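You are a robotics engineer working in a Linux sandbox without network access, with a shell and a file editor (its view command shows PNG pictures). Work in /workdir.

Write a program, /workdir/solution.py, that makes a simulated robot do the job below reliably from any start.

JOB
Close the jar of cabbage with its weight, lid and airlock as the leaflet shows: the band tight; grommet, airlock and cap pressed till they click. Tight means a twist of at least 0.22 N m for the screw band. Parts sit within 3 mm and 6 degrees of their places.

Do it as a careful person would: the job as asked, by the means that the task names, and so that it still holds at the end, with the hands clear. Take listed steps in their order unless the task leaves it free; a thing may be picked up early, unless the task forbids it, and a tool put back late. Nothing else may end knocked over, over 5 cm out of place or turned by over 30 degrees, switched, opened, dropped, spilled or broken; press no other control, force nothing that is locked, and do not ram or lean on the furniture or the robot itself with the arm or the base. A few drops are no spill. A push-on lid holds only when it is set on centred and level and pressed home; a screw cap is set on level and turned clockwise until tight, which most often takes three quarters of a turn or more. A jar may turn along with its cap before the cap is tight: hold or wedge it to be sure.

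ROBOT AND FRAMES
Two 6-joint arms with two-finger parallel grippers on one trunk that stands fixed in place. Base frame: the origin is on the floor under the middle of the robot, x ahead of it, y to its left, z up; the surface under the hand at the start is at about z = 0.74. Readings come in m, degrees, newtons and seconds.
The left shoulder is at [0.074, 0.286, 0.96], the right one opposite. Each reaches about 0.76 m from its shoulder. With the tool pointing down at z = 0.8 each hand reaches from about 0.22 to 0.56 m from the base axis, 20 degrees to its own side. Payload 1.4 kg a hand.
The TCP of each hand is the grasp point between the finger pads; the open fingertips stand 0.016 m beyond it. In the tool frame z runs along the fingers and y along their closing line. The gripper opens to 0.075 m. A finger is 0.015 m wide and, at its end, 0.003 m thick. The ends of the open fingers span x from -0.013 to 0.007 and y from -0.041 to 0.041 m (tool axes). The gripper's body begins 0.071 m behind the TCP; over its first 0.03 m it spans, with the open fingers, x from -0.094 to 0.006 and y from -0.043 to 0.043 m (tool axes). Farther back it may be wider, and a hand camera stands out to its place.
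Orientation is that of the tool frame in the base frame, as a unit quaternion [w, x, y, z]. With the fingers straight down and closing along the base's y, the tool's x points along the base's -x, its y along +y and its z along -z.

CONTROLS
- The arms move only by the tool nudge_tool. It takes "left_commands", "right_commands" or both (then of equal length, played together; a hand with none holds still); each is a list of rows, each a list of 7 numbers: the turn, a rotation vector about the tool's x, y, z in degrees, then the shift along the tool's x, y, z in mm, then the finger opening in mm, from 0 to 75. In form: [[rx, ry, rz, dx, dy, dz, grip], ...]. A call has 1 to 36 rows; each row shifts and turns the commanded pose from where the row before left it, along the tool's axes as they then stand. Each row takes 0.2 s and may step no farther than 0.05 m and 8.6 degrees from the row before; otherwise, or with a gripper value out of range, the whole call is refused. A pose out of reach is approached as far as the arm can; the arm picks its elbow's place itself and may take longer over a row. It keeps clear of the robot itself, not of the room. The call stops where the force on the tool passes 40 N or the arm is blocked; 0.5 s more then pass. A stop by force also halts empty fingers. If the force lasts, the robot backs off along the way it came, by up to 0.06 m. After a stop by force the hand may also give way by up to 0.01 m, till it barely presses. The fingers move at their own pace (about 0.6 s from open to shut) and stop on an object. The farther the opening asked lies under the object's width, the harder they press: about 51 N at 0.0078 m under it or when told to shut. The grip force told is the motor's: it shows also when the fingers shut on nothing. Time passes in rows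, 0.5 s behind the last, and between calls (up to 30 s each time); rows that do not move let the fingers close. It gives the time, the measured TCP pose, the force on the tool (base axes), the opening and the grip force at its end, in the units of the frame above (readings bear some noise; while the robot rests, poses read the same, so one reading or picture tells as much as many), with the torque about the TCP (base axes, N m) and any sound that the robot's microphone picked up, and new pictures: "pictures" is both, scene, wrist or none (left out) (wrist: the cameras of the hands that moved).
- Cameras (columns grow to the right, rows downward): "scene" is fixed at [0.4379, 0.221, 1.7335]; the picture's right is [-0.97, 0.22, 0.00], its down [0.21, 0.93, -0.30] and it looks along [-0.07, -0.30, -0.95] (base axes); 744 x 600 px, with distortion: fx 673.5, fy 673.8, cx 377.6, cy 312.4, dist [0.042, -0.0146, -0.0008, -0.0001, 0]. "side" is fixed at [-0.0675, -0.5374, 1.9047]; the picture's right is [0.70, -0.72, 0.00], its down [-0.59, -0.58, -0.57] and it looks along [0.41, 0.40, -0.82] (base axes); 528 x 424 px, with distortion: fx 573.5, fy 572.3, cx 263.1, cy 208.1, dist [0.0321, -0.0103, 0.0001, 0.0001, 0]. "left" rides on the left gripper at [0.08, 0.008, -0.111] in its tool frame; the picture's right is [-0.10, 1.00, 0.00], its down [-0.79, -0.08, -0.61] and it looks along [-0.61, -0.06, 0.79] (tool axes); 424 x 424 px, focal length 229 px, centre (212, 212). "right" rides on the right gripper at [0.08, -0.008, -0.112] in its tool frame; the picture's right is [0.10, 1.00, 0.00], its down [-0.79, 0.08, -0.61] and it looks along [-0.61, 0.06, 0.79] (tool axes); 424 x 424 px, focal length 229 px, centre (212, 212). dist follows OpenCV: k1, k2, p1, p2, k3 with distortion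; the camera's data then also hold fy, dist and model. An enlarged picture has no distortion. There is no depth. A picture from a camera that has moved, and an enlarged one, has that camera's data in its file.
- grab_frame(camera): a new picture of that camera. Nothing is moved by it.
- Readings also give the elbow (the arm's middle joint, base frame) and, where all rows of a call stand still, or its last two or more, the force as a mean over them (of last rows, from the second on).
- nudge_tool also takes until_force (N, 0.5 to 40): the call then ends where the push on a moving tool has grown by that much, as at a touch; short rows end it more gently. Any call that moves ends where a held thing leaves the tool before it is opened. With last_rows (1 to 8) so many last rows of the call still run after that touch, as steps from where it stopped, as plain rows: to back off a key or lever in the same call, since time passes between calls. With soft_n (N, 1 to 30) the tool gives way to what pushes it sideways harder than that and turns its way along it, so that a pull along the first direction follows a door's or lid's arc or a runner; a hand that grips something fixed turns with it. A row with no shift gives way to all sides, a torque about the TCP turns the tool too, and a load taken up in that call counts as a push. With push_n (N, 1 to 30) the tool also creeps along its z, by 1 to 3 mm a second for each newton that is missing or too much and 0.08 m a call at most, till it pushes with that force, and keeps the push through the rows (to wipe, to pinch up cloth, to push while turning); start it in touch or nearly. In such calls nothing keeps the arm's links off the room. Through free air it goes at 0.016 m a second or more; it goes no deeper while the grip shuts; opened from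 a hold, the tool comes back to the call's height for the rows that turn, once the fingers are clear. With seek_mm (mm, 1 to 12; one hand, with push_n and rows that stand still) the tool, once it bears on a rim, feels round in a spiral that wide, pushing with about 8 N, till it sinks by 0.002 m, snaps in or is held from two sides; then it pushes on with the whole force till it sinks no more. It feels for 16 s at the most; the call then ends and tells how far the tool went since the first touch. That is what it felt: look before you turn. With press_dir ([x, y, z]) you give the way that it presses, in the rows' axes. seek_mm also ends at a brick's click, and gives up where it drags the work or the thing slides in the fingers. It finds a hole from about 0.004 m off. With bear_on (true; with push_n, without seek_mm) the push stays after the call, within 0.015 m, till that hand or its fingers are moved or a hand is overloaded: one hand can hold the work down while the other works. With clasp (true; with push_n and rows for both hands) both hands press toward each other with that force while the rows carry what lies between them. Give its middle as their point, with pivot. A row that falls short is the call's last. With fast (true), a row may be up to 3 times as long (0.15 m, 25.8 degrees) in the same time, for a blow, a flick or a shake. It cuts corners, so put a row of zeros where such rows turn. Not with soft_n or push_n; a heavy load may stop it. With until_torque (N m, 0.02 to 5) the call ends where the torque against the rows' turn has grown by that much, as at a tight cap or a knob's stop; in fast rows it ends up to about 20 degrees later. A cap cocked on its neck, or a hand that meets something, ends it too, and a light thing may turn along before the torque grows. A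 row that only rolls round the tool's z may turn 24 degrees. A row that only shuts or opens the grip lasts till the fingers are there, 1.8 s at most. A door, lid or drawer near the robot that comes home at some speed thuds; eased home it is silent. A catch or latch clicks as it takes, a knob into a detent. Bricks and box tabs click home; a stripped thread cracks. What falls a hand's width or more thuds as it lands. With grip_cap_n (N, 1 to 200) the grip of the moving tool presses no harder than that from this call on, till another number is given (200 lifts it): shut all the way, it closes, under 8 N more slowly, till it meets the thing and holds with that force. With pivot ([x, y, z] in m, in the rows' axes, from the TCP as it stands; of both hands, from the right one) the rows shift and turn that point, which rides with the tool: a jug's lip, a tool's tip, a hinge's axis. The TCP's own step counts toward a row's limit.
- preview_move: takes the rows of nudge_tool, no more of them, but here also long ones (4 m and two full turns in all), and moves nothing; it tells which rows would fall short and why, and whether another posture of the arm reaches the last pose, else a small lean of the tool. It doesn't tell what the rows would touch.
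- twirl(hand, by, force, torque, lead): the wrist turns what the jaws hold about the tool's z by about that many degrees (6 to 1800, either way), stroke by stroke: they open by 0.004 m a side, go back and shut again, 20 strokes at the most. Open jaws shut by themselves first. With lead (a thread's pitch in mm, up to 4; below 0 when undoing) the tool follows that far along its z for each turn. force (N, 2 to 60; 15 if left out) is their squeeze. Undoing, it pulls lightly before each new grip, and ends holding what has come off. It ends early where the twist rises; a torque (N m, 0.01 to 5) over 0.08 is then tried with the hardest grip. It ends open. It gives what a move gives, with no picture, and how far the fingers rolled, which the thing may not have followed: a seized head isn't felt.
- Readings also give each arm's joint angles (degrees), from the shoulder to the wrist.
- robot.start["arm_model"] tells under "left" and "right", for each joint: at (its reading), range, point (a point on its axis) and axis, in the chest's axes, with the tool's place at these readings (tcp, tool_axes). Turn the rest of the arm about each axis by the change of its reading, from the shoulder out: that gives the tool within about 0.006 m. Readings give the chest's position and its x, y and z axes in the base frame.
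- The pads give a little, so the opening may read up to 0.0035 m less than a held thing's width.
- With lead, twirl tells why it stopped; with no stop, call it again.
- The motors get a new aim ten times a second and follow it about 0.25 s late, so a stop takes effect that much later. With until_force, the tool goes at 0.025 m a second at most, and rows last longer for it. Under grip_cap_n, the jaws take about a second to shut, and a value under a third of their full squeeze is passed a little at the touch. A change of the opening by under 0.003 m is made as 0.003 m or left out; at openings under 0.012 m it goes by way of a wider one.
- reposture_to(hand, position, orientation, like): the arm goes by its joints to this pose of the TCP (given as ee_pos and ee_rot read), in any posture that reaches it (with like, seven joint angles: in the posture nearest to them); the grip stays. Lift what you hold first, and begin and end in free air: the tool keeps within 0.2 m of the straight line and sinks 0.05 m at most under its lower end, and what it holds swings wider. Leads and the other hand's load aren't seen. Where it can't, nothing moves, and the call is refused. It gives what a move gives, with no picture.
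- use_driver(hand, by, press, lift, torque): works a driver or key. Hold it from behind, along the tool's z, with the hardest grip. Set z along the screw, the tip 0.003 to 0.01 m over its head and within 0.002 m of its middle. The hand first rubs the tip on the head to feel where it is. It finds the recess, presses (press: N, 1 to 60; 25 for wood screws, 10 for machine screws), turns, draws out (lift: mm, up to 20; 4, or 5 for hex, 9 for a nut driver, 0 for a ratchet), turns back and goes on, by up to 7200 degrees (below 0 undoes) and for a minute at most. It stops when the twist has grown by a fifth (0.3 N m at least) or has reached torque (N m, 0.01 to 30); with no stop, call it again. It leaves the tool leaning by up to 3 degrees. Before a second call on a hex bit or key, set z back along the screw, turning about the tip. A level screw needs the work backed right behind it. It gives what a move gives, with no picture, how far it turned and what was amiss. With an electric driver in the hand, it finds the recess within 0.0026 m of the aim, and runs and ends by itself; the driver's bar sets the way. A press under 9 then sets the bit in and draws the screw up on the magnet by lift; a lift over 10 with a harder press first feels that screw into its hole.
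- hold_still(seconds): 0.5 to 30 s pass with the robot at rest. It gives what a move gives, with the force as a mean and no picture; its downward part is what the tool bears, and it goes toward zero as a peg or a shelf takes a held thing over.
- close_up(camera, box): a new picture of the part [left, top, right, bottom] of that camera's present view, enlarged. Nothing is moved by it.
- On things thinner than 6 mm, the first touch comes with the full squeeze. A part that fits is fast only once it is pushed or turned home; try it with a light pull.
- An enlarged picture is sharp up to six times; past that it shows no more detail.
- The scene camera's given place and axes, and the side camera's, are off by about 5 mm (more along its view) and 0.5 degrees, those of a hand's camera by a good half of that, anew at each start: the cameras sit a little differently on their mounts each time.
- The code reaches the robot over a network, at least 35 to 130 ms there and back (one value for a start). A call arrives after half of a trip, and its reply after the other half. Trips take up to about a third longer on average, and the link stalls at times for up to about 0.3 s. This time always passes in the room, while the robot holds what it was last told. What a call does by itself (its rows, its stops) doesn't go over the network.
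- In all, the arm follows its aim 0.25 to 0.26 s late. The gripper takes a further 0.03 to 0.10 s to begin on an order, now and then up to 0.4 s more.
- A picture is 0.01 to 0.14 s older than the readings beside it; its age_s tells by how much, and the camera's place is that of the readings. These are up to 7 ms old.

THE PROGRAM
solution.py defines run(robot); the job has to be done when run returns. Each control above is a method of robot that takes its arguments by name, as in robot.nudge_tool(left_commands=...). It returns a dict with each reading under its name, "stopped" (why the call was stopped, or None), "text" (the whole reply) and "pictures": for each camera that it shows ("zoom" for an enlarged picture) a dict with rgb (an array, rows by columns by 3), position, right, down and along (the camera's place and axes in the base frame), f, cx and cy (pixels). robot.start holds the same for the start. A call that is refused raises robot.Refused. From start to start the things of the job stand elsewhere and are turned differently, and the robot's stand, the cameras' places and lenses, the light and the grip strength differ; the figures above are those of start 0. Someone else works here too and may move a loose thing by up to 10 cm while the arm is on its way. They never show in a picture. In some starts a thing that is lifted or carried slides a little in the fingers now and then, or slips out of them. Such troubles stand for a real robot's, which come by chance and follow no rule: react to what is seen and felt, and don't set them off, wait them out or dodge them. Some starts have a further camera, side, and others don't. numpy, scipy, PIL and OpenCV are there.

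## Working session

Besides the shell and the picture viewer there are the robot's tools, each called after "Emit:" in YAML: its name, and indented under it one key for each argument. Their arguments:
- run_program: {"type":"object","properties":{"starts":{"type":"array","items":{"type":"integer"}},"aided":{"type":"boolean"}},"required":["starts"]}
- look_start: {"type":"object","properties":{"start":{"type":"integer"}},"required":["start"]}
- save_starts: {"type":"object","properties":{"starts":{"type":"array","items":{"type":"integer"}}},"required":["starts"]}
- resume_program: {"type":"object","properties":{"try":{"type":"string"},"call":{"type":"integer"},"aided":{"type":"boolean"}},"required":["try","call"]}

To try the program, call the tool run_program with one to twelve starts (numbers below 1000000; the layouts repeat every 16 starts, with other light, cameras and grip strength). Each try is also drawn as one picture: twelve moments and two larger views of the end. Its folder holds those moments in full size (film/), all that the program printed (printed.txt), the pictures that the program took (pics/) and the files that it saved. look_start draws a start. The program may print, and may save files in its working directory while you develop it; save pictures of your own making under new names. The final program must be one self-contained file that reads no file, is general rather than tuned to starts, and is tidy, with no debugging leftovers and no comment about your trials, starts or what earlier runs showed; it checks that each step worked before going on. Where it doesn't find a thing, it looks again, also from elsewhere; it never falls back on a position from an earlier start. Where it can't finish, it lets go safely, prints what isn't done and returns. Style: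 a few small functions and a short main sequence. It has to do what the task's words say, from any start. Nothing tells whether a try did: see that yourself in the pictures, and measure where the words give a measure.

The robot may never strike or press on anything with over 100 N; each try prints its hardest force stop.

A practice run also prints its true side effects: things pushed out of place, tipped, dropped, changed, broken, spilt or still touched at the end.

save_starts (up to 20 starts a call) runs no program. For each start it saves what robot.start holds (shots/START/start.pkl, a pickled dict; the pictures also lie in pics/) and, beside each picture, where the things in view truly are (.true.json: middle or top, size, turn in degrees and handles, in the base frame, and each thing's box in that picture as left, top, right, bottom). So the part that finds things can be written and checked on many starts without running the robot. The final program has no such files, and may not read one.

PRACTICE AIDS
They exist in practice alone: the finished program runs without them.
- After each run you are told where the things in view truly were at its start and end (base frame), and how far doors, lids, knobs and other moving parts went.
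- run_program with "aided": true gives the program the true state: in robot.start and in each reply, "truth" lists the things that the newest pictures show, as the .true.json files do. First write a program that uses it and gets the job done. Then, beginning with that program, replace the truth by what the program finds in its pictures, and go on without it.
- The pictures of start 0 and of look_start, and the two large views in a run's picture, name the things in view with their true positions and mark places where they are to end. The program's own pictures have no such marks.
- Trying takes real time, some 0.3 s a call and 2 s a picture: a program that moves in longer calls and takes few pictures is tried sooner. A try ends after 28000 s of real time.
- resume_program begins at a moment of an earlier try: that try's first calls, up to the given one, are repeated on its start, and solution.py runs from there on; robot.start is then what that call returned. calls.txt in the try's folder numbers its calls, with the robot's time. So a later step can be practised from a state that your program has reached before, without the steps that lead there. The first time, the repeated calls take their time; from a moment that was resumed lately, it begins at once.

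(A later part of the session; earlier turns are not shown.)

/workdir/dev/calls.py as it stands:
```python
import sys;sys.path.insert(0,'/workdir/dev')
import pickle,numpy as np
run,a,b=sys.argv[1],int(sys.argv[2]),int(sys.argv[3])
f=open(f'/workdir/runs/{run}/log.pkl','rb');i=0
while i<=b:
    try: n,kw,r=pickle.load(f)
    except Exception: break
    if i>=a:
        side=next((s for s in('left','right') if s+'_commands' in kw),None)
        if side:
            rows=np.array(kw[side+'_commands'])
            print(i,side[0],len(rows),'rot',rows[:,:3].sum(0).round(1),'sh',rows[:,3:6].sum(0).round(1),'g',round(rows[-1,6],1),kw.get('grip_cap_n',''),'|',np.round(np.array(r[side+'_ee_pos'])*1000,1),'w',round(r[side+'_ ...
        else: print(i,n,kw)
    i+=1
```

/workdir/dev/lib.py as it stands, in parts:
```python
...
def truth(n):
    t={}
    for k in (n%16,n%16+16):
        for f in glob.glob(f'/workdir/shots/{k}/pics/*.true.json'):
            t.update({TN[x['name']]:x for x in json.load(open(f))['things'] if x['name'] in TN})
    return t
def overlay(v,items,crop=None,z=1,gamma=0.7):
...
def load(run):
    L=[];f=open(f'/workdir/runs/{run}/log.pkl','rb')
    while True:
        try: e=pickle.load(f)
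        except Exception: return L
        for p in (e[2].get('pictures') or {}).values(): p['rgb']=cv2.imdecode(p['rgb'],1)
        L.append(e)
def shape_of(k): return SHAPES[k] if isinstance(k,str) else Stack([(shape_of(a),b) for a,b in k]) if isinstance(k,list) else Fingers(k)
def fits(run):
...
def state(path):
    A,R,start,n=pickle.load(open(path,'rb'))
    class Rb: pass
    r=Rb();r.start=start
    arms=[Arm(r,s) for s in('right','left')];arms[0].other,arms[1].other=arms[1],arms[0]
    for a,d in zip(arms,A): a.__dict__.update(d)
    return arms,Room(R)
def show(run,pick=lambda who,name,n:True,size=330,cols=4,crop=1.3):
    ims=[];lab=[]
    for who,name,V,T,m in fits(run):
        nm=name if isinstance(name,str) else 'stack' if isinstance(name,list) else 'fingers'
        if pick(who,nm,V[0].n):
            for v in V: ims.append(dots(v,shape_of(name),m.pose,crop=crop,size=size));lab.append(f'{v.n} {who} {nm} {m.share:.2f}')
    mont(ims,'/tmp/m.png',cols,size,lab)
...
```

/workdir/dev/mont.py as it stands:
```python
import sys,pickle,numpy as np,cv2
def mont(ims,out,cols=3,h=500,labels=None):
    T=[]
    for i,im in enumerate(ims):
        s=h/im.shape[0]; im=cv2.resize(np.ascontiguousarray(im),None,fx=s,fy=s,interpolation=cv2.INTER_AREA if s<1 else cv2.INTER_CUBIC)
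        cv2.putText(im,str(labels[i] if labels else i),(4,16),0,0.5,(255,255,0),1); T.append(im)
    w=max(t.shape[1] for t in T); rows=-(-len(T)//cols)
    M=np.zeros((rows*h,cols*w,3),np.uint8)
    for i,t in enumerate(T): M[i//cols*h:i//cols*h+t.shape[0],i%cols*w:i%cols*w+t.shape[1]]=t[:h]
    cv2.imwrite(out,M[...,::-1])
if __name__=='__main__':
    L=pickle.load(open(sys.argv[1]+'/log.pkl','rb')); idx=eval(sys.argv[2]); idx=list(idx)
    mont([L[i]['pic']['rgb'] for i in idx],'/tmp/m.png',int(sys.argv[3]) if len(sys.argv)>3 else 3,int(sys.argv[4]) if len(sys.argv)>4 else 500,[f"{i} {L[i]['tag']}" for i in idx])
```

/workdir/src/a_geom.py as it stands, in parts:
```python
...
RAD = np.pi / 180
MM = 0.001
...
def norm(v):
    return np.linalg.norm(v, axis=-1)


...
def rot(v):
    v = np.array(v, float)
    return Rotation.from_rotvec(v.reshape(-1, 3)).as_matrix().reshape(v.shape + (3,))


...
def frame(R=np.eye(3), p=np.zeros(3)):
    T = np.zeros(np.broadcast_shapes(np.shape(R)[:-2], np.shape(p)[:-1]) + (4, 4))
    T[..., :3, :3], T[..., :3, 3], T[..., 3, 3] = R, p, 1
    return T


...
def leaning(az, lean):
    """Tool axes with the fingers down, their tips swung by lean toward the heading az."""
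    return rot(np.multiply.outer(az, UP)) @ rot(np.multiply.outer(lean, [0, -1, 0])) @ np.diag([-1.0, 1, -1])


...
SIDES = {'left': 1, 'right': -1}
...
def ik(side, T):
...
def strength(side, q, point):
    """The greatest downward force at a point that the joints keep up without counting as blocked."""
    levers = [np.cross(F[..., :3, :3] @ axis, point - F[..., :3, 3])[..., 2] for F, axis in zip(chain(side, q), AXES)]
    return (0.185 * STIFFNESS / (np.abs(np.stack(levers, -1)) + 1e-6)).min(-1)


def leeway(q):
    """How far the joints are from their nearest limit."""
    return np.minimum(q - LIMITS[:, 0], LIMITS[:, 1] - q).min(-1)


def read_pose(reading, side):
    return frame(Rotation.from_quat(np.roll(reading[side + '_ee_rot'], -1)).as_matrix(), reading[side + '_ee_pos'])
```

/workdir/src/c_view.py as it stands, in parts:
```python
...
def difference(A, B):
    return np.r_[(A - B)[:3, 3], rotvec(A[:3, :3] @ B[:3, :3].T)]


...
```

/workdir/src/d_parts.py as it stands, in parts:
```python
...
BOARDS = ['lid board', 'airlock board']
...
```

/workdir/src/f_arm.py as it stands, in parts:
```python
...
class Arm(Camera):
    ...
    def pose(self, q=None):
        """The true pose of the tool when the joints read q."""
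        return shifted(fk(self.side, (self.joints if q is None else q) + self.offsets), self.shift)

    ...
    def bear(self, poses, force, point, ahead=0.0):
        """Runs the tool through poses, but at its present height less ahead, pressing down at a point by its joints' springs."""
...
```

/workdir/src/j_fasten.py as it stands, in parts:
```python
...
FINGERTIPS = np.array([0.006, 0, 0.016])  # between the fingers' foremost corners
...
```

```bash
cd /workdir; grep turn_stroke runs/032_start78/bear.txt | awk '$1>545' | cut -c1-120 | awk 'NR%2==1' | head -50; python3 dev/calls.py 032_start78 608 628 | cut -c1-200 | tail -12
```

```text
555 turn_stroke 16 True [-2.8 -1.7 -4.2 -0.7  0.7  0.7] [0.4, -0.4, 15.9] [0.09, -0.04, 0.06] 58.1 
557 turn_stroke 16 True [-2.8 -1.7 -4.4 -0.3  0.7  0.3] [0.5, -0.7, 18.8] [0.03, 0.0, 0.1] 58.1 
559 turn_stroke 16 True [-3.  -1.5 -4.6 -0.5  0.8  0.4] [-0.7, -0.8, 18.8] [0.02, -0.04, 0.06] 58.1 
561 turn_stroke 16 True [-2.9 -1.6 -4.8 -0.4  1.   0.6] [-1.5, -0.6, 19.1] [0.01, -0.27, 0.06] 58.1 
563 turn_stroke 16 True [-3.3 -1.5 -4.9 -0.3  1.   0.3] [-1.9, -1.0, 19.4] [-0.02, -0.04, 0.05] 58.1 
565 turn_stroke 16 True [-3.3 -1.5 -5.1 -0.3  0.9  0.1] [-2.9, -1.8, 18.7] [-0.02, -0.03, 0.04] 58.1 
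567 turn_stroke 16 True [-3.2 -0.8 -5.  -0.2  0.8 -0. ] [-3.0, -0.3, 16.6] [0.12, 0.03, 0.06] 58.1 
569 turn_stroke 16 True [-3.2 -0.6 -5.6 -0.2  0.8  0.3] [-4.1, -2.2, 18.6] [0.2, -0.2, 0.08] 58.1 
571 turn_stroke 16 True [-3.2 -0.2 -5.6 -0.1  0.8  0.1] [-4.8, -3.6, 17.5] [0.41, -0.23, 0.04] 58.1 
573 turn_stroke 16 True [-2.7 -0.5 -5.6 -0.1  0.8  0.1] [-4.7, -3.0, 17.3] [0.45, -0.27, 0.0] 58.1 
575 turn_stroke 16 True [-2.8 -0.1 -5.8  0.1  0.7  0.5] [-3.9, -2.7, 18.7] [0.22, -0.16, 0.03] 58.1 
586 turn_stroke 16 True [-2.2 -1.3 -3.7  0.1  1.2  0.4] [-0.7, -0.4, 15.2] [-0.05, -0.04, 0.0] 58.4 
588 turn_stroke 16 True [-2.2 -0.  -4.3  0.6  1.3  0.5] [-1.5, -1.7, 16.9] [0.1, -0.38, 0.03] 58.4 
590 turn_stroke 16 True [-2.1 -0.  -4.4  0.3  1.4  0.5] [-0.9, -1.9, 17.1] [0.09, -0.17, 0.02] 58.4 
592 turn_stroke 16 True [-2.  -0.5 -4.3  0.5  1.2  0.5] [0.6, 0.4, 17.4] [-0.02, 0.1, 0.06] 58.4 
594 turn_stroke 16 True [-2.  -0.4 -4.4  0.5  1.  -0.2] [-0.8, -0.9, 17.6] [0.16, -0.03, 0.1] 58.4 
596 turn_stroke 16 True [-2.2 -0.7 -4.7  0.4  1.2  0.2] [-1.0, -2.1, 16.9] [0.17, -0.08, 0.04] 58.4 
598 turn_stroke 16 True [-2.2 -0.8 -4.9  0.4  1.   0. ] [-1.6, -3.0, 15.7] [0.22, 0.0, 0.08] 58.4 
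600 turn_stroke 16 True [-3.7  0.5 -4.8  0.3  1.4  1.3] [-2.5, -2.8, 16.1] [0.45, -0.02, 0.24] 58.4 
602 turn_stroke 16 True [-6.3  2.3 -5.   0.3  1.8  1.9] [-3.2, -3.1, 16.1] [0.33, -0.04, 0.33] 58.4 
604 turn_stroke 16 True [-6.4  5.8 -5.2  0.4  1.6  2. ] [-2.9, -1.6, 15.5] [0.22, 0.03, 0.26] 58.1 
606 turn_stroke 16 True [-2.9  8.5 -5.7  0.6  0.9  2.3] [-2.4, 0.2, 14.8] [0.05, -0.03, 0.33] 58.1 
616 turn_stroke 16 True [-3.1 -1.2 -3.  -0.1  0.5  2.3] [0.9, -2.5, 15.8] [0.17, 0.05, 0.44] 58.1 
618 turn_stroke 16 True [-3.7  2.6 -3.6  0.5  0.3  2.1] [-1.0, -0.7, 16.8] [0.15, -0.63, 0.17] 58.1 
620 turn_stroke 16 True [-2.3  8.1 -3.6  1.  -0.1  2.5] [-0.7, 0.9, 15.9] [-0.04, -0.06, 0.38] 58.1 
622 turn_stroke 16 True [ 1.9 11.2 -4.2  1.7 -1.   2.7] [1.3, 1.8, 16.1] [-0.16, -0.2, 0.26] 58.1 
624 turn_stroke 16 True [ 7.8 10.8 -4.1  2.  -1.7  1.8] [2.0, 3.8, 12.6] [-0.2, -0.29, 0.15] 58.1 
667 turn_stroke 16 True [-3.2 -3.4 -3.6 -0.7  0.9  2.1] [0.1, -0.2, 17.0] [0.16, 0.0, 0.36] 57.7 
669 turn_stroke 16 True [-3.4 -0.9 -3.6 -0.6  0.9  2.1] [-0.6, -0.3, 17.8] [0.0, -0.18, 0.3] 57.7 
671 turn_stroke 16 True [-3.2  1.1 -3.8 -0.2  0.7  2.5] [-1.2, 0.4, 17.4] [-0.1, 0.01, 0.4] 57.7 
617 r 2 rot [2.5 0.2 5.9] sh [2.9 2.9 4.1] g 0.0  | [486.9 -47.5 894.2] w 58.1 54.1 [-1.8, -1.1, 16.8]  
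618 r 2 rot [2.5 0.2 5.8] sh [2.2 2.6 1.3] g 0.0  | [486.5 -45.3 893.6] w 58.1 53.4 [-1.0, -0.7, 16.8]  
619 r 2 rot [2.6 0.2 5.7] sh [2.5 2.  1.1] g 0.0  | [486.7 -42.8 893.3] w 58.1 53.9 [-2.9, 1.8, 16.2]  
620 r 2 rot [2.6 0.3 5.6] sh [2.7 1.5 0.6] g 0.0  | [487.8 -39.7 893. ] w 58.1 53.6 [-0.7, 0.9, 15.9]  
621 r 2 rot [2.6 0.3 5.6] sh [3.  1.  0.2] g 0.0  | [489.2 -38.  892.3] w 58.1 54.0 [0.9, 0.4, 15.4]  
622 r 2 rot [2.7 0.4 5.5] sh [3.2 0.5 0.4] g 0.0  | [491.9 -36.4 892. ] w 58.1 53.9 [1.3, 1.8, 16.1]  
623 r 2 rot [2.7 0.5 5.5] sh [ 3.2  0.3 -0.3] g 0.0  | [494.8 -36.4 891.8] w 58.1 53.7 [0.8, 3.2, 15.2]  
624 r 2 rot [2.8 0.5 5.3] sh [ 3.1  0.2 -0.7] g 0.0  | [497.6 -36.6 891.9] w 58.1 54.0 [2.0, 3.8, 12.6]  
625 r 2 rot [2.8 0.5 5.3] sh [ 2.9  0.2 -1.1] g 0.0  | [502.8 -34.5 895.4] w 58.1 54.1 [0.0, 1.0, 1.8] stopped in row 2 (right hand): the arm was blocked; the commanded pose 
626 r 1 rot [0. 0. 0.] sh [ 0. -0.  0.] g 0.0  | [502.7 -34.4 895.4] w 58.1 54.3 [0.2, 0.8, -0.5]  
627 r 1 rot [0. 0. 0.] sh [ 0. -0.  0.] g 74.0  | [500.  -36.  894.4] w 74.2 0.0 [0.3, -0.2, 0.0]  
628 r 12 rot [-28.5   4.3 -50.5] sh [ 14.6  -3.  -11.7] g 74.0  | [489.7 -64.3 897.7] w 74.2 0.5 [-2.4, -3.8, 0.1]  
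```

```bash
cd /workdir; cat > /tmp/a.py <<'E'
import re,glob,numpy as np
for f in sorted(glob.glob('/workdir/runs/03[12]_start*/bear.txt')):
    R=[]
    for l in open(f):
        if 'turn_stroke' in l:
            g=re.findall(r'\[(.*?)\]',l);R.append([float(x) for s in g for x in s.replace(',',' ').split()])
    if not R: continue
    R=np.array(R);t=R[:,11];k=np.argmax(t>.2)
    print(f.split('start')[1][:2],len(R),'free %.2f±%.2f'%(t[:k].mean(),t[:k].std()),'lat F rms %.1f max %.1f'%(np.sqrt((R[:k,6:8]**2).sum(1).mean()),np.hypot(*R[:k,6:8].T).max()),'Fz %.0f'%R[:k,8].mean(),'| T',t[k-2:k+12],'drift',np.round(np.hypot(*(R[-1,:2]-R[k-2,:2])),1),'lag',R[-1,5])
E
python3 /tmp/a.py
```

```text
73 104 free 0.05±0.02 lat F rms 2.0 max 5.2 Fz 16 | T [0.05 0.14 0.42 0.48 0.48] drift 0.3 lag 2.8
75 94 free 0.05±0.03 lat F rms 2.2 max 5.6 Fz 16 | T [0.08 0.15 0.4  0.37 0.41] drift 2.1 lag 2.1
64 99 free 0.06±0.03 lat F rms 1.9 max 3.8 Fz 17 | T [0.09 0.18 0.33 0.34 0.45 0.36 0.52 0.36] drift 4.3 lag 2.7
65 101 free 0.06±0.02 lat F rms 2.2 max 5.5 Fz 17 | T [0.04 0.04 0.28 0.36 0.32 0.47 0.4  0.46] drift 2.8 lag 1.6
66 114 free 0.05±0.03 lat F rms 3.7 max 8.3 Fz 16 | T [0.06 0.14 0.34 0.32 0.4  0.38 0.31 0.39 0.38 0.36] drift 5.2 lag 0.8
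67 93 free 0.06±0.03 lat F rms 1.4 max 3.1 Fz 17 | T [0.07 0.07 0.35 0.5  0.43] drift 0.5 lag 1.7
68 100 free 0.06±0.03 lat F rms 2.4 max 5.4 Fz 16 | T [0.18 0.18 0.4  0.41 0.43] drift 2.2 lag 2.6
70 116 free 0.05±0.02 lat F rms 3.5 max 7.2 Fz 17 | T [0.09 0.13 0.26 0.44 0.28 0.23 0.35 0.38 0.52] drift 8.5 lag 2.1
71 94 free 0.06±0.02 lat F rms 1.6 max 4.3 Fz 17 | T [0.08 0.14 0.37 0.4  0.43] drift 1.7 lag 2.4
72 98 free 0.06±0.03 lat F rms 2.5 max 4.9 Fz 17 | T [0.04 0.13 0.36 0.49 0.37] drift 1.1 lag 2.6
76 103 free 0.06±0.02 lat F rms 2.4 max 6.0 Fz 16 | T [0.04 0.16 0.22 0.31 0.41 0.41 0.29 0.34 0.47 0.38] drift 5.3 lag 2.1
77 94 free 0.05±0.02 lat F rms 2.4 max 4.6 Fz 17 | T [0.01 0.03 0.34 0.44 0.37] drift 2.4 lag 3.3
78 126 free 0.05±0.03 lat F rms 3.3 max 6.3 Fz 18 | T [0.08 0.14 0.24 0.24 0.33 0.41 0.26 0.36 0.33 0.11 0.44 0.17 0.17 0.15] drift 2.4 lag 2.3
```

```bash
cd /workdir; sed -n '/===== body/,$p' runs/032_start72/out.txt | grep -v " jar 0\|measure" | head -34 | cut -c1-165; echo; sed -n '/===== weight/,/===== ring/p' runs/032_start72/out.txt | head -30| cut -c1-130; cat > /tmp/a.py <<'E'
exec(open('/workdir/dev/lib.py').read())
show('032_start72',lambda who,nm,n:(753<=n<=830) and (who=='aim_at'),size=330,cols=5,crop=1.4)
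E
python3 /tmp/a.py
```

```text
===== body 753 cpu 151
  [764] recognise body 2 sh 0.62 ev 2.7 riv -0.3 t90 [ 0.57 -0.16]
  [764] located body [  53.1 -137.9  -19.9] t90 TRUE [  53. -141.  -20.] t90
  [764] plan right lean 96 w 34.0 [-9.06 -1.93 -9.71] value 1.13 (array([0.38, 0.14, 0.76]), array([1., 0., 0.]))
body: the body is not where it was
  [778] recognise body 2 sh 0.62 ev 2.7 riv 0.1 t90 [ 0.57 -0.16]
  [778] located body [  53.1 -137.9  -20. ] t90 TRUE [  53. -141.  -20.] t90
  [778] plan right lean 96 w 34.0 [-9.06 -1.93 -9.71] value 1.13 (array([0.38, 0.14, 0.76]), array([1., 0., 0.]))
body: the body is not where it was
  [792] recognise body 2 sh 0.61 ev 2.6 riv -0.0 t90 [ 0.57 -0.16]
  [792] located body [  53.1 -137.9  -19.9] t90 TRUE [  53. -141.  -20.] t90
  [792] plan right lean 96 w 34.0 [-9.06 -1.93 -9.71] value 1.13 (array([0.38, 0.14, 0.76]), array([1., 0., 0.]))
body: the body is not where it was
  [807] recognise body 2 sh 0.61 ev 2.6 riv 0.2 t90 [ 0.57 -0.16]
  [807] located body [  53.1 -137.8  -19.8] t90 TRUE [  53. -141.  -20.] t90
  [807] plan right lean 96 w 34.0 [-9.06 -1.93 -9.71] value 1.13 (array([0.38, 0.14, 0.76]), array([1., 0., 0.]))
body: the body is not where it was
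  [822] recognise body 2 sh 0.62 ev 2.6 riv 0.1 t90 [ 0.57 -0.16]
  [822] located body [  53.1 -137.9  -19.9] t90 TRUE [  53. -141.  -20.] t90
  [822] plan right lean 96 w 34.0 [-9.06 -1.93 -9.71] value 1.13 (array([0.38, 0.14, 0.76]), array([1., 0., 0.]))
  [826] aim body 0.71 [  53.9 -139.3  -22.1] t90 TRUE [  53. -141.  -20.] t90
  [839] recognise body 2 sh 0.63 ev 2.7 riv 0.2 t90 [ 0.57 -0.16]
  [839] located body [  53.1 -137.8  -19.9] t90 TRUE [  53. -141.  -20.] t90
  [839] plan right lean 102 w 34.0 [-9.22 -1.96 11.31] value 1.13 (array([0.38, 0.14, 0.76]), array([1., 0., 0.]))
  [842] aim body 0.74 [  51.4 -140.4  -23. ] t90 TRUE [  53. -141.  -20.] t90
  [862] took body width 32.6 12.9
  [874] lowered, left -1.4 [-1.8 -2.  -0.9 -0.2  0.4 -0.3]
  [886] recognise body 2 sh 0.68 ev 3.2 riv 0.0 t90 [0.38 0.15]
  [886] located body [-139.5  171.2  -19.6] t90 TRUE [-138.  170.  -20.] t90
  [886] plan left lean 72 w 34.0 [-2.88  0.   -7.66] value 1.87 None
  [889] aim body 0.71 [-141.   172.   -19.4] t90 TRUE [-138.  170.  -20.] t90
  [901] took body width 32.6 16.9
  [903] register left 0.87 [-3.58  1.59 -1.73]
  [905] register left 0.87 [-0.17 -0.26  0.02]

===== weight 48 cpu 29
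  [51] jar 0.59 [0.21 0.28] [0.528, -0.033, 0.821] -158.0 0
  [57] recognise weight 2 sh 0.68 ev 1.7 riv 0.4 t52 [0.61 0.17]
  [60] recognise weight 3 sh 0.51 ev 2.1 riv 0.6 t52 [0.61 0.17]
  [64] recognise weight 1 sh 0.36 ev 0.1 riv 0.1 t143 [0.44 0.15]
  [65] recognise weight 1 sh 0.38 ev 0.1 riv 0.1 t62 [0.43 0.15]
  [66] recognise weight 1 sh 0.29 ev -0.0 riv -0.1 t85 [0.54 0.13]
  [67] recognise weight 1 sh 0.27 ev -0.1 riv -0.2 t95 [0.52 0.15]
  [68] recognise weight 1 sh 0.28 ev -0.1 riv -0.1 t72 [ 0.48 -0.13]
  [73] recognise weight 2 sh 0.55 ev 0.6 riv 0.2 t61 [0.44 0.15]
  [79] recognise weight 2 sh 0.50 ev 0.3 riv 0.0 t62 [0.43 0.15]
  [85] recognise weight 2 sh 0.11 ev -0.6 riv -0.7 t85 [0.52 0.12]
  [89] recognise weight 1 sh 0.83 ev 0.5 riv 0.3 t52 [0.62 0.16]
  [94] recognise weight 2 sh 0.79 ev 1.8 riv 0.4 t52 [0.61 0.17]
  [97] recognise weight 3 sh 0.52 ev 1.8 riv 0.8 t52 [0.61 0.17]
  [100] recognise weight 1 sh 0.32 ev 0.0 riv -0.0 t62 [0.39 0.28]
  [101] recognise weight 1 sh 0.34 ev 0.0 riv 0.0 t74 [0.41 0.22]
  [102] recognise weight 1 sh 0.35 ev 0.1 riv 0.0 t107 [0.42 0.19]
  [103] recognise weight 1 sh 0.30 ev -0.0 riv -0.1 t65 [0.41 0.26]
  [104] recognise weight 1 sh 0.37 ev 0.2 riv -0.0 t118 [0.39 0.29]
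  [109] recognise weight 2 sh 0.29 ev -0.4 riv -0.5 t142 [0.41 0.3 ]
  [114] recognise weight 2 sh 0.23 ev -0.2 riv -0.3 t119 [0.44 0.17]
  [117] recognise weight 1 sh 0.36 ev 0.1 riv 0.1 t30 [0.46 0.15]
  [118] recognise weight 1 sh 0.40 ev 0.2 riv 0.1 t91 [0.46 0.17]
  [119] recognise weight 1 sh 0.37 ev 0.0 riv -0.1 t110 [0.49 0.14]
  [120] recognise weight 1 sh 0.44 ev 0.1 riv -0.1 t104 [0.43 0.16]
  [121] recognise weight 1 sh 0.35 ev 0.1 riv 0.0 t46 [ 0.48 -0.14]
  [127] recognise weight 2 sh 0.35 ev 0.2 riv 0.0 t142 [0.45 0.15]
  [134] recognise weight 2 sh 0.27 ev 0.3 riv 0.2 t61 [0.43 0.15]
  [139] recognise weight 1 sh 0.40 ev 0.1 riv 0.1 t118 [ 0.36 -0.25]
```

View /tmp/m.png

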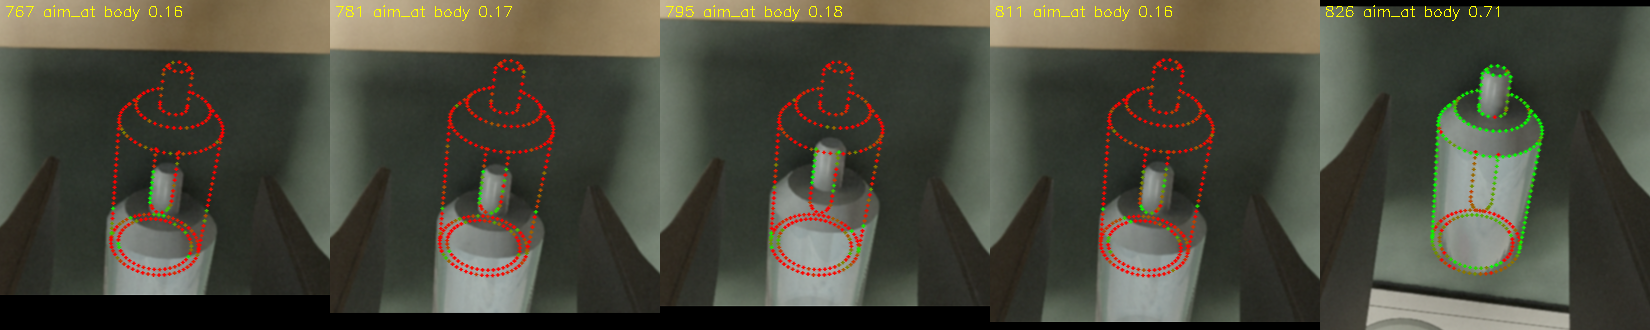

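```bash
cd /workdir; python3 dev/calls.py 032_start72 764 768 | cut -c1-170;python3 dev/calls.py 032_start72 823 829 | cut -c1-170; cat > /tmp/a.py <<'E'
exec(open('/workdir/dev/lib.py').read())
run='032_start72';L=load(run)
for n in (765,780,824,825,827,840):
    r=L[n][2]
    if 'right_joint angles' in r: print(n,r['right_joint angles'])
ims=[];lab=[]
for who,name,V,T,m in fits(run):
    if who=='find_itself' and 753<V[0].n<845:
        print(V[0].n,name,round(m.share,2),(m.pose[:3,3]*1000).round(1))
        if V[0].n in(766,794,825,841): ims.append(overlay(V[0],[(shape_of(name),m.pose)]));lab.append(f'{V[0].n} {name} {m.share:.2f}')
arms,room=state(f'/workdir/runs/{run}/state_body.pkl');print({k:room[k][:3,3]*1000 for k in BOARDS},[(a.side,a.offsets/RAD,a.shift/MM,len(a.sightings)) for a in arms])
mont(ims,'/tmp/m.png',4,400,lab)
E
python3 /tmp/a.py
```

```text
764 close_up {'camera': 'right', 'box': [125, 53, 295, 223]}
765 r 15 rot [15.6 23.4 53.7] sh [-10.3   4.3  10.9] g 48.0  | [ 574.8 -168.8  839.9] w 48.2 0.1 [-5.5, -1.0, -0.5]  
766 close_up {'camera': 'right', 'box': [0, 0, 424, 424]}
767 close_up {'camera': 'right', 'box': [139, 87, 281, 229]}
768 l 1 rot [ 0.4 -0.1  0.1] sh [ 0.3 -2.4  2.8] g 75.0  | [ 115.6  563.7 1075.1] w 73.8 0.1 [-0.6, -0.3, 1.1]  
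823 r 15 rot [15.1 23.4 53.8] sh [-29.1  -1.1  17.5] g 48.0  | [ 574.8 -169.5  838.6] w 48.2 0.1 [-4.5, -1.2, 0.2]  
824 r 1 rot [0.2 1.2 0.4] sh [ 7.1 -2.4  4.4] g 48.0  | [ 549.8 -175.1  801.3] w 48.2 0.0 [3.5, 0.7, -1.3]  
825 close_up {'camera': 'right', 'box': [0, 0, 424, 424]}
826 close_up {'camera': 'right', 'box': [146, 144, 287, 285]}
827 r 5 rot [-0.1  0.4 -0.1] sh [-4.5  0.8 36.7] g 48.0  | [ 565.5 -171.1  790.9] w 48.2 0.0 [-31.3, -6.7, 8.0]  
828 r 1 rot [-0.8 -1.5 -0.3] sh [-6.4  2.1  4.1] g 48.0  | [ 566.3 -172.8  792.8] w 48.2 0.1 [-3.0, -0.7, 4.6] stopped in row 1 (right hand): the arm was blocked (hand on
829 l 1 rot [ 0.5 -0.1  0.1] sh [-0.  -2.3  1.1] g 75.0  | [ 114.9  561.6 1074.8] w 73.8 0.2 [0.0, -0.5, -0.1]  
765 [12.0, 67.7, 0.0, 31.0, 67.4, 85.2, 9.6]
824 [12.1, 70.7, 0.0, 33.8, 69.0, 85.9, 9.8]
827 [12.2, 73.1, 0.0, 31.2, 66.2, 86.1, 10.1]
840 [12.2, 62.0, 0.0, 42.9, 56.2, 86.1, 10.0]
825 airlock board 0.99 [ 445.8 -200.4  751. ]
838 airlock board 0.96 [ 434.7 -200.5  747.5]
{'lid board': array([495.76, 223.3 , 749.  ]), 'airlock board': array([ 437.84, -199.5 ,  749.  ])} [('left', array([ 0.43,  0.61,  0.84,  1.19, -0.88, -2.98]), array([-3.15, 13.26,  3.85]), 10), ('right', array([-0.18,  0.51, -0.21,  5.16,  0.96, -3.27]), array([ 6.62,  2.36, -5.53]), 10)]
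```

View /tmp/m.png

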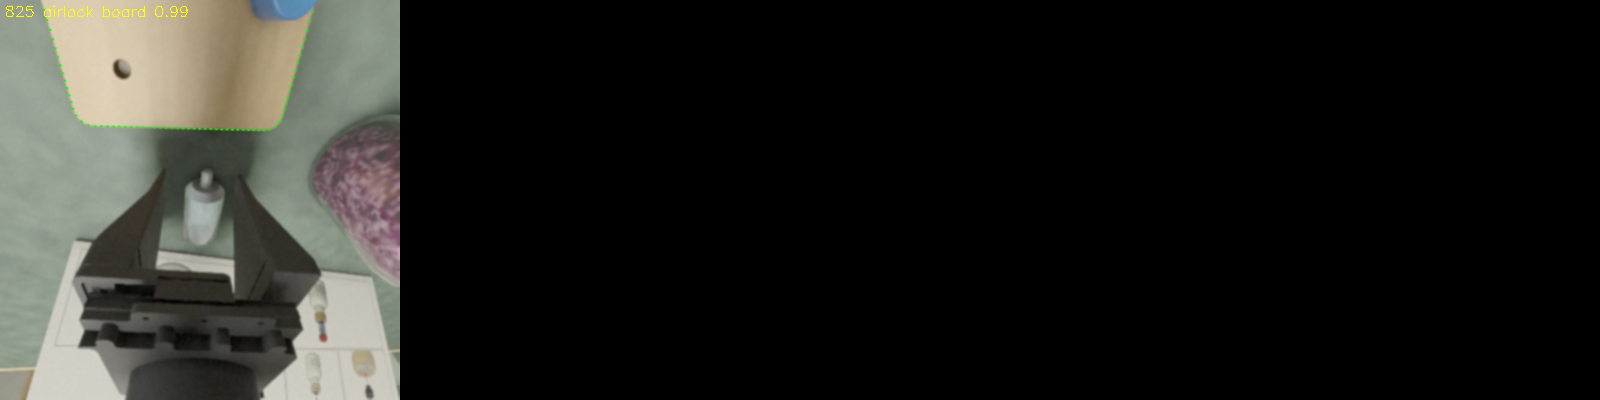

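```bash
cd /workdir; cat > /tmp/a.py <<'E'
exec(open('/workdir/dev/lib.py').read())
run='032_start72';L=load(run)
for n in range(760,770):
    r=L[n][2]
    if 'right_ee_pos' in r: print(n,r['clock'],r['right_ee_pos'],r['right_force'],r['right_joint angles'])
    else: p=r['pictures']['zoom'];print(n,L[n][1],p['position'],p['along'],p.get('age_s'))
print(L[765][2]['text'][:600])
print(np.array(L[765][1]['right_commands']).round(1)[-6:])
mont([L[n][2]['pictures']['zoom']['rgb'] for n in (763,766,825)],'/tmp/m.png',3,450,['763','766','825'])
E
python3 /tmp/a.py
```

```text
760 {'camera': 'scene', 'box': [234, 187, 319, 272]} [0.54 0.24 1.8 ] [-0.07 -0.21 -0.97] 0.029
761 1137.9 [0.5596, -0.2367, 0.8476] [-1.3, -0.5, 0.2] [1.6, 37.7, 0.0, 89.7, 22.7, 63.0, -41.3]
762 1139.2 [0.5604, -0.192, 0.8326] [-0.7, -0.2, 0.8] [6.2, 40.3, 0.0, 89.4, 19.8, 61.2, -43.7]
763 {'camera': 'right', 'box': [0, 0, 424, 424]} [ 0.49 -0.31  0.86] [ 0.49  0.85 -0.2 ] 0.036
764 {'camera': 'right', 'box': [125, 53, 295, 223]} [ 0.49 -0.31  0.86] [ 0.49  0.85 -0.2 ] 0.025
765 1163.4 [0.5748, -0.1688, 0.8399] [-5.5, -1.0, -0.5] [12.0, 67.7, 0.0, 31.0, 67.4, 85.2, 9.6]
766 {'camera': 'right', 'box': [0, 0, 424, 424]} [ 0.47 -0.19  0.93] [ 0.75  0.18 -0.63] 0.051
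767 {'camera': 'right', 'box': [139, 87, 281, 229]} [ 0.47 -0.19  0.92] [ 0.75  0.18 -0.64] 0.041
768 1164.4 [0.57, -0.1697, 0.8339] [-4.3, -1.1, 0.0] [12.0, 68.3, 0.0, 31.1, 68.1, 85.2, 9.6]
769 1165.1 [0.5721, -0.1681, 0.8303] [-1.6, -0.9, 0.3] [12.1, 69.2, 0.0, 30.2, 67.9, 85.2, 9.6]
clock: 1163.4
left_ee_pos: [0.1129, 0.563, 1.075]
left_ee_rot: [0.202, -0.614, 0.748, 0.154]
left_force: [-0.1, 0.2, 0.7]
left_mean force: [0.26, 0.18, 0.46]
left_ft_torque: [-0.03, -0.01, 0.0]
left_width: 0.0738
left_grip_force: 0.2
left_joint angles: [-79.4, -14.7, 0.0, 97.4, 67.9, 88.7, -0.2]
left_elbow: [0.051, 0.2538, 1.2149]
right_ee_pos: [0.5748, -0.1688, 0.8399]
right_ee_rot: [0.111, -0.026, 0.991, 0.064]
right_force: [-5.5, -1.0, -0.5]
right_mean force: [-4.46, -0.9, -0.32]
right_ft_torque: [0.0, -0.01, 0.03]
right_width: 0.0482
right_grip_force: 0.1
right_joint angles: [12.0, 67.7, 0
[[ 1.8  2.   4.7 -0.1  2.2 -0.1 48. ]
 [ 2.   1.8  4.7  0.8  2.3 -0.4 48. ]
 [ 2.2  1.6  4.6  1.7  2.2 -0.7 48. ]
 [ 2.3  1.4  4.5  2.6  2.  -0.9 48. ]
 [-0.  -0.   0.   0.   0.   0.  48. ]
 [-0.  -0.   0.   0.   0.   0.  48. ]]
```

View /tmp/m.png

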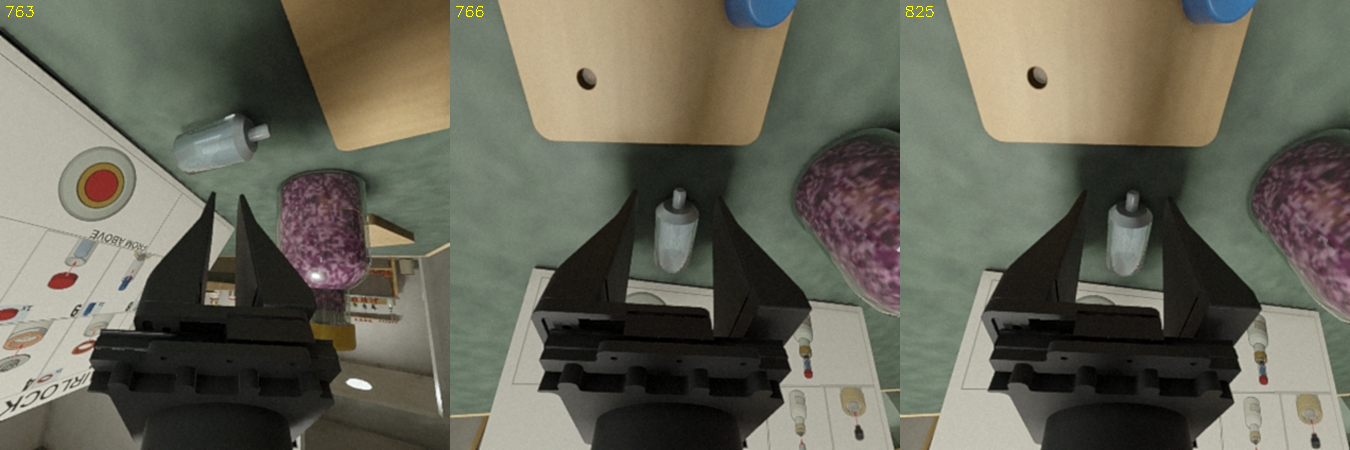

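```bash
cd /workdir; cat > /tmp/a.py <<'E'
exec(open('/workdir/dev/lib.py').read())
np.set_printoptions(precision=3)
run='032_start72';L=load(run)
for n in [765,766,767,779,780,793,794,822,823,824,825,826,827,828]:
    r=L[n][2]
    if 'right_ee_pos' in r: print(n,r['clock'],r['right_ee_pos'],r['right_force'],r['right_joint angles'],ik('right',read_pose(r,'right'))/RAD)
    else: p=r['pictures']['zoom'];print(n,np.array(p['position']),np.array(p['along']),p.get('age_s'))
for who,name,V,T,m in fits(run):
    if who=='aim_at' and 753<V[0].n<845: print(V[0].n,V[0].eye,V[0].R[:,2])
E
python3 /tmp/a.py
```

```text
765 1163.4 [0.5748, -0.1688, 0.8399] [-5.5, -1.0, -0.5] [12.0, 67.7, 0.0, 31.0, 67.4, 85.2, 9.6] [11.99  67.634 31.138 67.309  4.864  9.578]
766 [ 0.472 -0.194  0.926] [ 0.753  0.184 -0.632] 0.051
767 [ 0.47  -0.194  0.925] [ 0.745  0.182 -0.641] 0.041
779 1208.0 [0.5727, -0.1694, 0.8359] [-4.8, -1.2, -0.7] [12.0, 67.6, 0.0, 32.2, 66.9, 85.2, 9.4] [12.019 67.744 31.786 67.171  4.751  9.455]
780 [ 0.471 -0.194  0.924] [ 0.749  0.184 -0.637] 0.047
793 1252.0 [0.5702, -0.1695, 0.8363] [-5.0, -1.3, -0.2] [12.0, 67.3, 0.0, 32.6, 67.2, 85.2, 9.6] [12.033 67.357 32.444 67.341  4.822  9.574]
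794 [ 0.469 -0.194  0.926] [ 0.747  0.183 -0.639] 0.035
822 [ 0.484 -0.311  0.862] [ 0.494  0.84  -0.223] 0.053
823 1342.5 [0.5748, -0.1695, 0.8386] [-4.5, -1.2, 0.2] [12.1, 68.7, 0.0, 29.2, 68.6, 85.7, 9.5] [12.081 68.944 28.775 68.818  4.358  9.478]
824 1343.2 [0.5498, -0.1751, 0.8013] [3.5, 0.7, -1.3] [12.1, 70.7, 0.0, 33.8, 69.0, 85.9, 9.8] [12.141 70.517 34.156 68.828  3.997  9.842]
825 [ 0.46  -0.196  0.904] [ 0.682  0.158 -0.715] 0.032
826 [ 0.462 -0.195  0.907] [ 0.695  0.161 -0.701] 0.048
827 1345.1 [0.5655, -0.1711, 0.7909] [-31.3, -6.7, 8.0] [12.2, 73.1, 0.0, 31.2, 66.2, 86.1, 10.1] [12.222 73.134 31.18  66.264  3.878 10.126]
828 1345.8 [0.5663, -0.1728, 0.7928] [-3.0, -0.7, 4.6] [12.0, 72.2, 0.0, 32.7, 65.3, 86.1, 10.1] [12.012 72.017 32.98  65.121  3.927 10.05 ]
767 [ 0.47  -0.201  0.929] [ 0.671  0.215 -0.71 ]
781 [ 0.469 -0.202  0.928] [ 0.67   0.216 -0.711]
795 [ 0.469 -0.201  0.931] [ 0.671  0.215 -0.71 ]
811 [ 0.471 -0.201  0.93 ] [ 0.674  0.209 -0.708]
826 [ 0.456 -0.202  0.911] [ 0.617  0.185 -0.765]
842 [ 0.472 -0.199  0.92 ] [ 0.748  0.211 -0.629]
```

```bash
cd /workdir; cat > /tmp/a.py <<'E'
exec(open('/workdir/dev/lib.py').read())
out=[]
for d in sorted(glob.glob('/workdir/runs/03[12]_start*')):
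    f=open(d+'/log.pkl','rb');i=-1;aim={}
    while True:
        try: n,kw,r=pickle.load(f)
        except Exception: break
        i+=1
        if i==0: aim={s:read_pose(r,s) for s in SIDES}
        for s in SIDES:
            if s+'_commands' in kw:
                for row in kw[s+'_commands']: aim[s]=aim[s]@frame(rot(np.array(row[:3])*RAD),np.array(row[3:6])*MM)
                if r['stopped'] or 'now the measured' in r['text']: aim[s]=read_pose(r,s);continue
                e=difference(read_pose(r,s),aim[s]);q=r[s+'_joint angles']
                out.append((int(d[-2:]),i,norm(e[:3])/MM,norm(e[3:])/RAD,norm(np.array(r[s+'_force'])),q[1],q[3],q[4],len(kw[s+'_commands'])))
o=np.array(out);np.set_printoptions(precision=0)
for lo,hi in((0,25),(25,30),(30,35),(35,40),(40,50),(50,70),(70,180)):
    k=(o[:,6]>=lo)&(o[:,6]<hi)&(o[:,4]<6)&(o[:,8]<36)
    if k.any(): print(lo,hi,k.sum(),np.percentile(o[k,2],[50,90,99,100]))
k=(o[:,6]<38);print(o[k][::max(1,k.sum()//40)])
E
python3 /tmp/a.py
```

```text
0 25 56 [22. 34. 37. 38.]
25 30 104 [17. 25. 28. 29.]
30 35 123 [ 6. 18. 23. 26.]
35 40 288 [ 5. 15. 21. 29.]
40 50 1165 [ 5. 11. 22. 37.]
50 70 1894 [ 5.  9. 18. 24.]
70 180 3496 [ 4.  8. 18. 45.]
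[[  73.   34.    7.    1.    1.   63.   22.   71.   21.]
 [  64.  375.    6.    0.    3.   51.   37.   72.    3.]
 [  65.   72.    3.    1.    2.   76.   22.   53.    6.]
 [  65.  786.    6.    0.    3.   55.   32.   74.    3.]
 [  65.  795.    3.    1.    3.   52.   34.   73.    1.]
 [  65.  806.    6.    1.    2.   52.   37.   72.    1.]
 [  65.  945.    3.    0.    1.   49.   25.   78.    1.]
 [  65.  959.    4.    1.    2.   44.   38.   70.    1.]
 [  66.  523.    5.    4.    1.   58.   36.   80.    2.]
 [  68.  521.   29.    6.    2.   60.   22.   78.    6.]
 [  68.  530.   24.    5.    3.   61.   23.   79.    4.]
 [  68.  539.   30.    7.    1.   61.   22.   78.    5.]
 [  68.  583.   28.    6.    6.   50.   33.   82.    1.]
 [  68.  694.   20.    5.    1.   46.   27.   81.    1.]
 [  68.  703.   23.    5.    3.   46.   29.   82.    1.]
 [  68.  772.   23.    2.    1.   46.   29.   82.    1.]
 [  68.  782.   15.    2.    4.   44.   34.   83.    2.]
 [  68.  840.   17.    3.    3.   44.   33.   80.   14.]
 [  68.  849.   20.    2.    2.   46.   26.   81.    1.]
 [  68. 1112.   22.    4.    4.   46.   26.   81.    1.]
 [  68. 1121.   23.    1.    1.   45.   30.   82.    1.]
 [  69.  465.    9.    1.    4.   65.   28.   75.   36.]
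 [  69.  831.   16.    2.    3.   66.   27.   75.   36.]
 [  70.   95.    2.    0.    2.   57.   32.   63.    1.]
 [  70.  980.    4.    1.    3.   71.   35.   76.    1.]
 [  72.  505.    8.    1.    5.   50.   34.   72.   13.]
 [  72.  726.    4.    0.    3.   55.   30.   67.    1.]
 [  72.  737.    2.    0.    3.   53.   34.   65.    1.]
 [  72.  746.   15.    2.    2.   52.   36.   64.    2.]
 [  72.  783.    6.    1.    3.   68.   31.   68.    1.]
 [  72.  830.    5.    1.    3.   73.   31.   66.    1.]
 [  72.  857.    3.    0.    5.   73.   37.   53.    1.]
 [  72.  958.    4.    1.    1.   51.   23.   75.    1.]
 [  72.  967.   20.    2.    2.   54.   18.   78.    1.]
 [  72.  977.    8.    1.    1.   50.   28.   71.    1.]
 [  76.  614.    7.    2.    4.   51.   32.   84.   11.]
 [  76.  623.   15.    3.    3.   52.   32.   84.    1.]
 [  76.  708.   22.    5.    2.   47.   23.   83.    1.]
 [  76.  718.    6.    1.    5.   44.   34.   82.    3.]
 [  76.  903.   20.    4.    2.   46.   27.   83.    1.]
 [  76.  912.   24.    6.    1.   46.   25.   83.    1.]
 [  77.   71.    7.    1.    2.   75.   37.   24.    2.]
 [  77.  269.    7.    1.    3.   74.   31.   49.    1.]
 [  78.   80.    7.    1.    1.   69.   38.   61.    5.]
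 [  78.  449.    4.    0.    2.   50.   36.   86.   16.]]
```

```bash
cd /workdir; cat > /tmp/a.py <<'E'
exec(open('/workdir/dev/lib.py').read())
import re
rows=[]
for d in sorted(glob.glob('/workdir/runs/03[12]_start*')):
    f=open(d+'/log.pkl','rb');Q=[]
    while True:
        try: n,kw,r=pickle.load(f)
        except Exception: break
        Q.append({s:r[s+'_joint angles'] for s in SIDES} if 'left_joint angles' in r else Q[-1])
    L=open(d+'/out.txt').read().split('\n')
    for i,l in enumerate(L):
        if 'pressing' in l:
            R=[re.search(r'\[(\d+)\] register (\w+) (\S+) \[(.*)\]',x) for x in L[i+1:i+4]]
            if all(R):
                n=[int(r.group(1)) for r in R];s=R[0].group(2)
                rows.append((Q[n[2]][s][3],d[-2:],l.split('pressing')[1],[Q[k][s][3] for k in n],[round(float(norm(np.array(r.group(4).split(),float))),1) for r in R],'calls',n[2]-n[0],'j5',Q[n[2]][s][5]))
for r in sorted(rows): print(*r[1:])
E
python3 /tmp/a.py
```

```text
72  right lean 25 most 29 [28.2, 29.5, 29.4] [6.0, 0.6, 2.0] calls 10 j5 100.2
65  right lean 20 most 30 [20.3, 35.7, 36.7] [3.4, 1.8, 0.1] calls 18 j5 97.0
65  right lean 28 most 25 [24.1, 37.9, 38.4] [3.1, 0.9, 0.5] calls 17 j5 85.1
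76  right lean 20 most 33 [30.1, 38.1, 38.5] [1.7, 1.3, 0.8] calls 24 j5 85.2
72  right lean 43 most 24 [18.4, 28.3, 38.6] [8.6, 7.2, 4.3] calls 23 j5 126.2
76  right lean 20 most 33 [25.2, 35.8, 39.1] [3.5, 1.6, 0.5] calls 9 j5 95.8
68  right lean 20 most 33 [30.1, 39.2, 40.5] [3.0, 1.4, 0.8] calls 14 j5 85.5
68  right lean 20 most 33 [26.1, 39.8, 40.6] [3.8, 2.1, 0.9] calls 23 j5 92.7
68  right lean 20 most 33 [27.0, 38.9, 40.6] [4.7, 2.8, 1.3] calls 24 j5 96.2
68  right lean 13 most 33 [33.6, 42.9, 41.8] [2.0, 1.8, 1.5] calls 17 j5 79.6
76  right lean 12 most 33 [31.9, 42.3, 41.9] [1.9, 2.1, 0.3] calls 18 j5 98.7
68  right lean 20 most 33 [26.3, 39.6, 42.1] [2.9, 1.7, 1.2] calls 24 j5 96.2
75  left lean 18 most 35 [38.7, 48.6, 48.6] [2.5, 0.5, 0.1] calls 4 j5 99.8
75  left lean 18 most 35 [39.4, 49.5, 49.5] [2.9, 0.8, 0.1] calls 5 j5 82.4
64  right lean 18 most 35 [43.4, 50.4, 51.4] [1.2, 1.0, 1.3] calls 14 j5 85.3
67  right lean 15 most 36 [45.7, 52.1, 52.1] [4.4, 1.3, 1.2] calls 15 j5 92.6
75  left lean 8 most 35 [47.8, 53.7, 53.7] [2.6, 1.8, 0.4] calls 7 j5 84.3
64  right lean 10 most 35 [50.7, 54.6, 55.0] [0.9, 0.7, 0.2] calls 8 j5 82.2
73  right lean 18 most 37 [53.6, 58.6, 59.0] [1.3, 0.6, 0.2] calls 7 j5 97.4
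73  right lean 18 most 37 [54.0, 60.7, 60.8] [3.7, 0.9, 0.4] calls 11 j5 97.3
73  right lean 8 most 37 [58.0, 62.0, 62.7] [1.2, 1.3, 0.8] calls 10 j5 95.2
67  right lean 8 most 36 [58.7, 63.8, 64.1] [2.9, 2.1, 0.8] calls 16 j5 94.7
```

```bash
cd /workdir; cat > /tmp/a.py <<'E'
exec(open('/workdir/dev/lib.py').read())
az,lean=(v.ravel() for v in np.meshgrid(np.arange(-180,180,5)*RAD,np.arange(7.5,61,2.5)*RAD))
def best(xy,h,lim):
    top=np.r_[xy,.74+h];P=frame(leaning(az,lean),top-leaning(az,lean)@FINGERTIPS);o=[(0,0)]
    for s in SIDES:
        q=ik(s,P);F=strength(s,q,top);ok=(leeway(q)>3*RAD)&(q[:,2]>lim*RAD)
        o+=[(round(F[i]),round(lean[i]/RAD)) for i in np.flatnonzero(ok)]
    return max(o,key=lambda t:min(t[0],36)-t[1]*.2)
J=[(n,truth(n)['jar']['centre'][:2]) for n in range(16)]+[('x',[.56,0]),('x',[.6,0]),('x',[.58,.1])]
for n,xy in sorted(J,key=lambda t:-np.hypot(t[1][0]-.06,abs(t[1][1])-.3)):
    print(n,xy,'grommet',*[best(xy,.178,l) for l in(30,45)],'| body',*[best(xy,.24,l) for l in(30,38,45,52)],'| cap',*[best(xy,.251,l) for l in(30,38,45,52)])
E
python3 /tmp/a.py; grep -h "jar 0" runs/03[012]_start*/out.txt | awk '{print $(NF-4),$(NF-3)}' | sort | uniq | awk '{gsub(/[\[,]/,""); if ($1>0.5) print}' | tr '\n' ';'
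```

```text
x [0.6, 0] grommet (15, 40) (14, 42) | body (13, 45) (13, 50) (12, 50) (11, 50) | cap (13, 50) (13, 52) (12, 50) (11, 52)
x [0.56, 0] grommet (20, 32) (18, 38) | body (16, 40) (15, 40) (14, 42) (14, 45) | cap (15, 40) (18, 58) (14, 42) (13, 45)
x [0.58, 0.1] grommet (27, 32) (22, 30) | body (22, 48) (18, 35) (20, 52) (19, 52) | cap (18, 35) (18, 40) (19, 52) (15, 40)
8 [0.528, -0.034] grommet (29, 25) (29, 35) | body (25, 40) (24, 42) (20, 35) (18, 35) | cap (24, 42) (23, 45) (19, 38) (20, 50)
13 [0.568, -0.128] grommet (29, 25) (29, 30) | body (26, 42) (25, 45) (23, 48) (18, 35) | cap (25, 45) (22, 40) (22, 48) (18, 40)
1 [0.504, -0.053] grommet (30, 18) (30, 20) | body (30, 25) (30, 30) (29, 40) (26, 40) | cap (30, 30) (29, 35) (25, 32) (25, 42)
10 [0.491, 0.033] grommet (30, 18) (30, 20) | body (30, 25) (31, 32) (29, 38) (24, 32) | cap (30, 25) (30, 38) (28, 40) (25, 42)
14 [0.488, -0.047] grommet (31, 15) (31, 20) | body (31, 22) (31, 25) (30, 25) (27, 32) | cap (31, 25) (31, 25) (29, 32) (25, 32)
6 [0.479, -0.064] grommet (32, 12) (32, 15) | body (32, 20) (32, 20) (32, 22) (31, 25) | cap (32, 20) (32, 22) (32, 25) (30, 30)
4 [0.478, -0.079] grommet (33, 10) (33, 12) | body (33, 18) (33, 20) (33, 20) (33, 22) | cap (33, 20) (33, 20) (33, 22) (32, 25)
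12 [0.438, -0.021] grommet (33, 10) (33, 12) | body (33, 18) (33, 20) (33, 20) (33, 22) | cap (33, 20) (33, 20) (33, 22) (33, 25)
7 [0.401, 0.013] grommet (35, 7) (35, 7) | body (35, 15) (35, 15) (35, 15) (35, 18) | cap (35, 15) (35, 15) (35, 18) (35, 20)
11 [0.44, 0.082] grommet (35, 7) (35, 7) | body (35, 12) (35, 12) (35, 15) (35, 18) | cap (35, 15) (35, 15) (35, 15) (35, 18)
2 [0.453, -0.108] grommet (36, 7) (36, 7) | body (35, 12) (35, 12) (35, 15) (36, 22) | cap (35, 15) (35, 15) (35, 15) (35, 18)
0 [0.416, -0.057] grommet (36, 7) (36, 7) | body (36, 12) (36, 12) (36, 12) (36, 15) | cap (36, 12) (36, 12) (36, 15) (36, 18)
3 [0.417, -0.059] grommet (36, 7) (36, 7) | body (36, 12) (36, 12) (36, 12) (36, 15) | cap (36, 12) (36, 12) (36, 15) (36, 18)
15 [0.426, -0.081] grommet (36, 7) (36, 7) | body (36, 12) (36, 12) (36, 12) (36, 15) | cap (36, 12) (36, 12) (36, 12) (36, 15)
5 [0.402, -0.076] grommet (38, 7) (38, 7) | body (38, 10) (38, 10) (38, 10) (38, 10) | cap (38, 10) (38, 10) (38, 10) (38, 12)
9 [0.407, -0.085] grommet (38, 7) (38, 7) | body (38, 10) (38, 10) (38, 10) (38, 10) | cap (38, 10) (38, 10) (38, 10) (38, 12)
0.504 -0.053;0.505 -0.048;0.508 -0.111;0.512 -0.014;0.513 -0.107;0.514 -0.021;0.528 -0.031;0.528 -0.033;0.568 -0.124;0.568 -0.128;
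```

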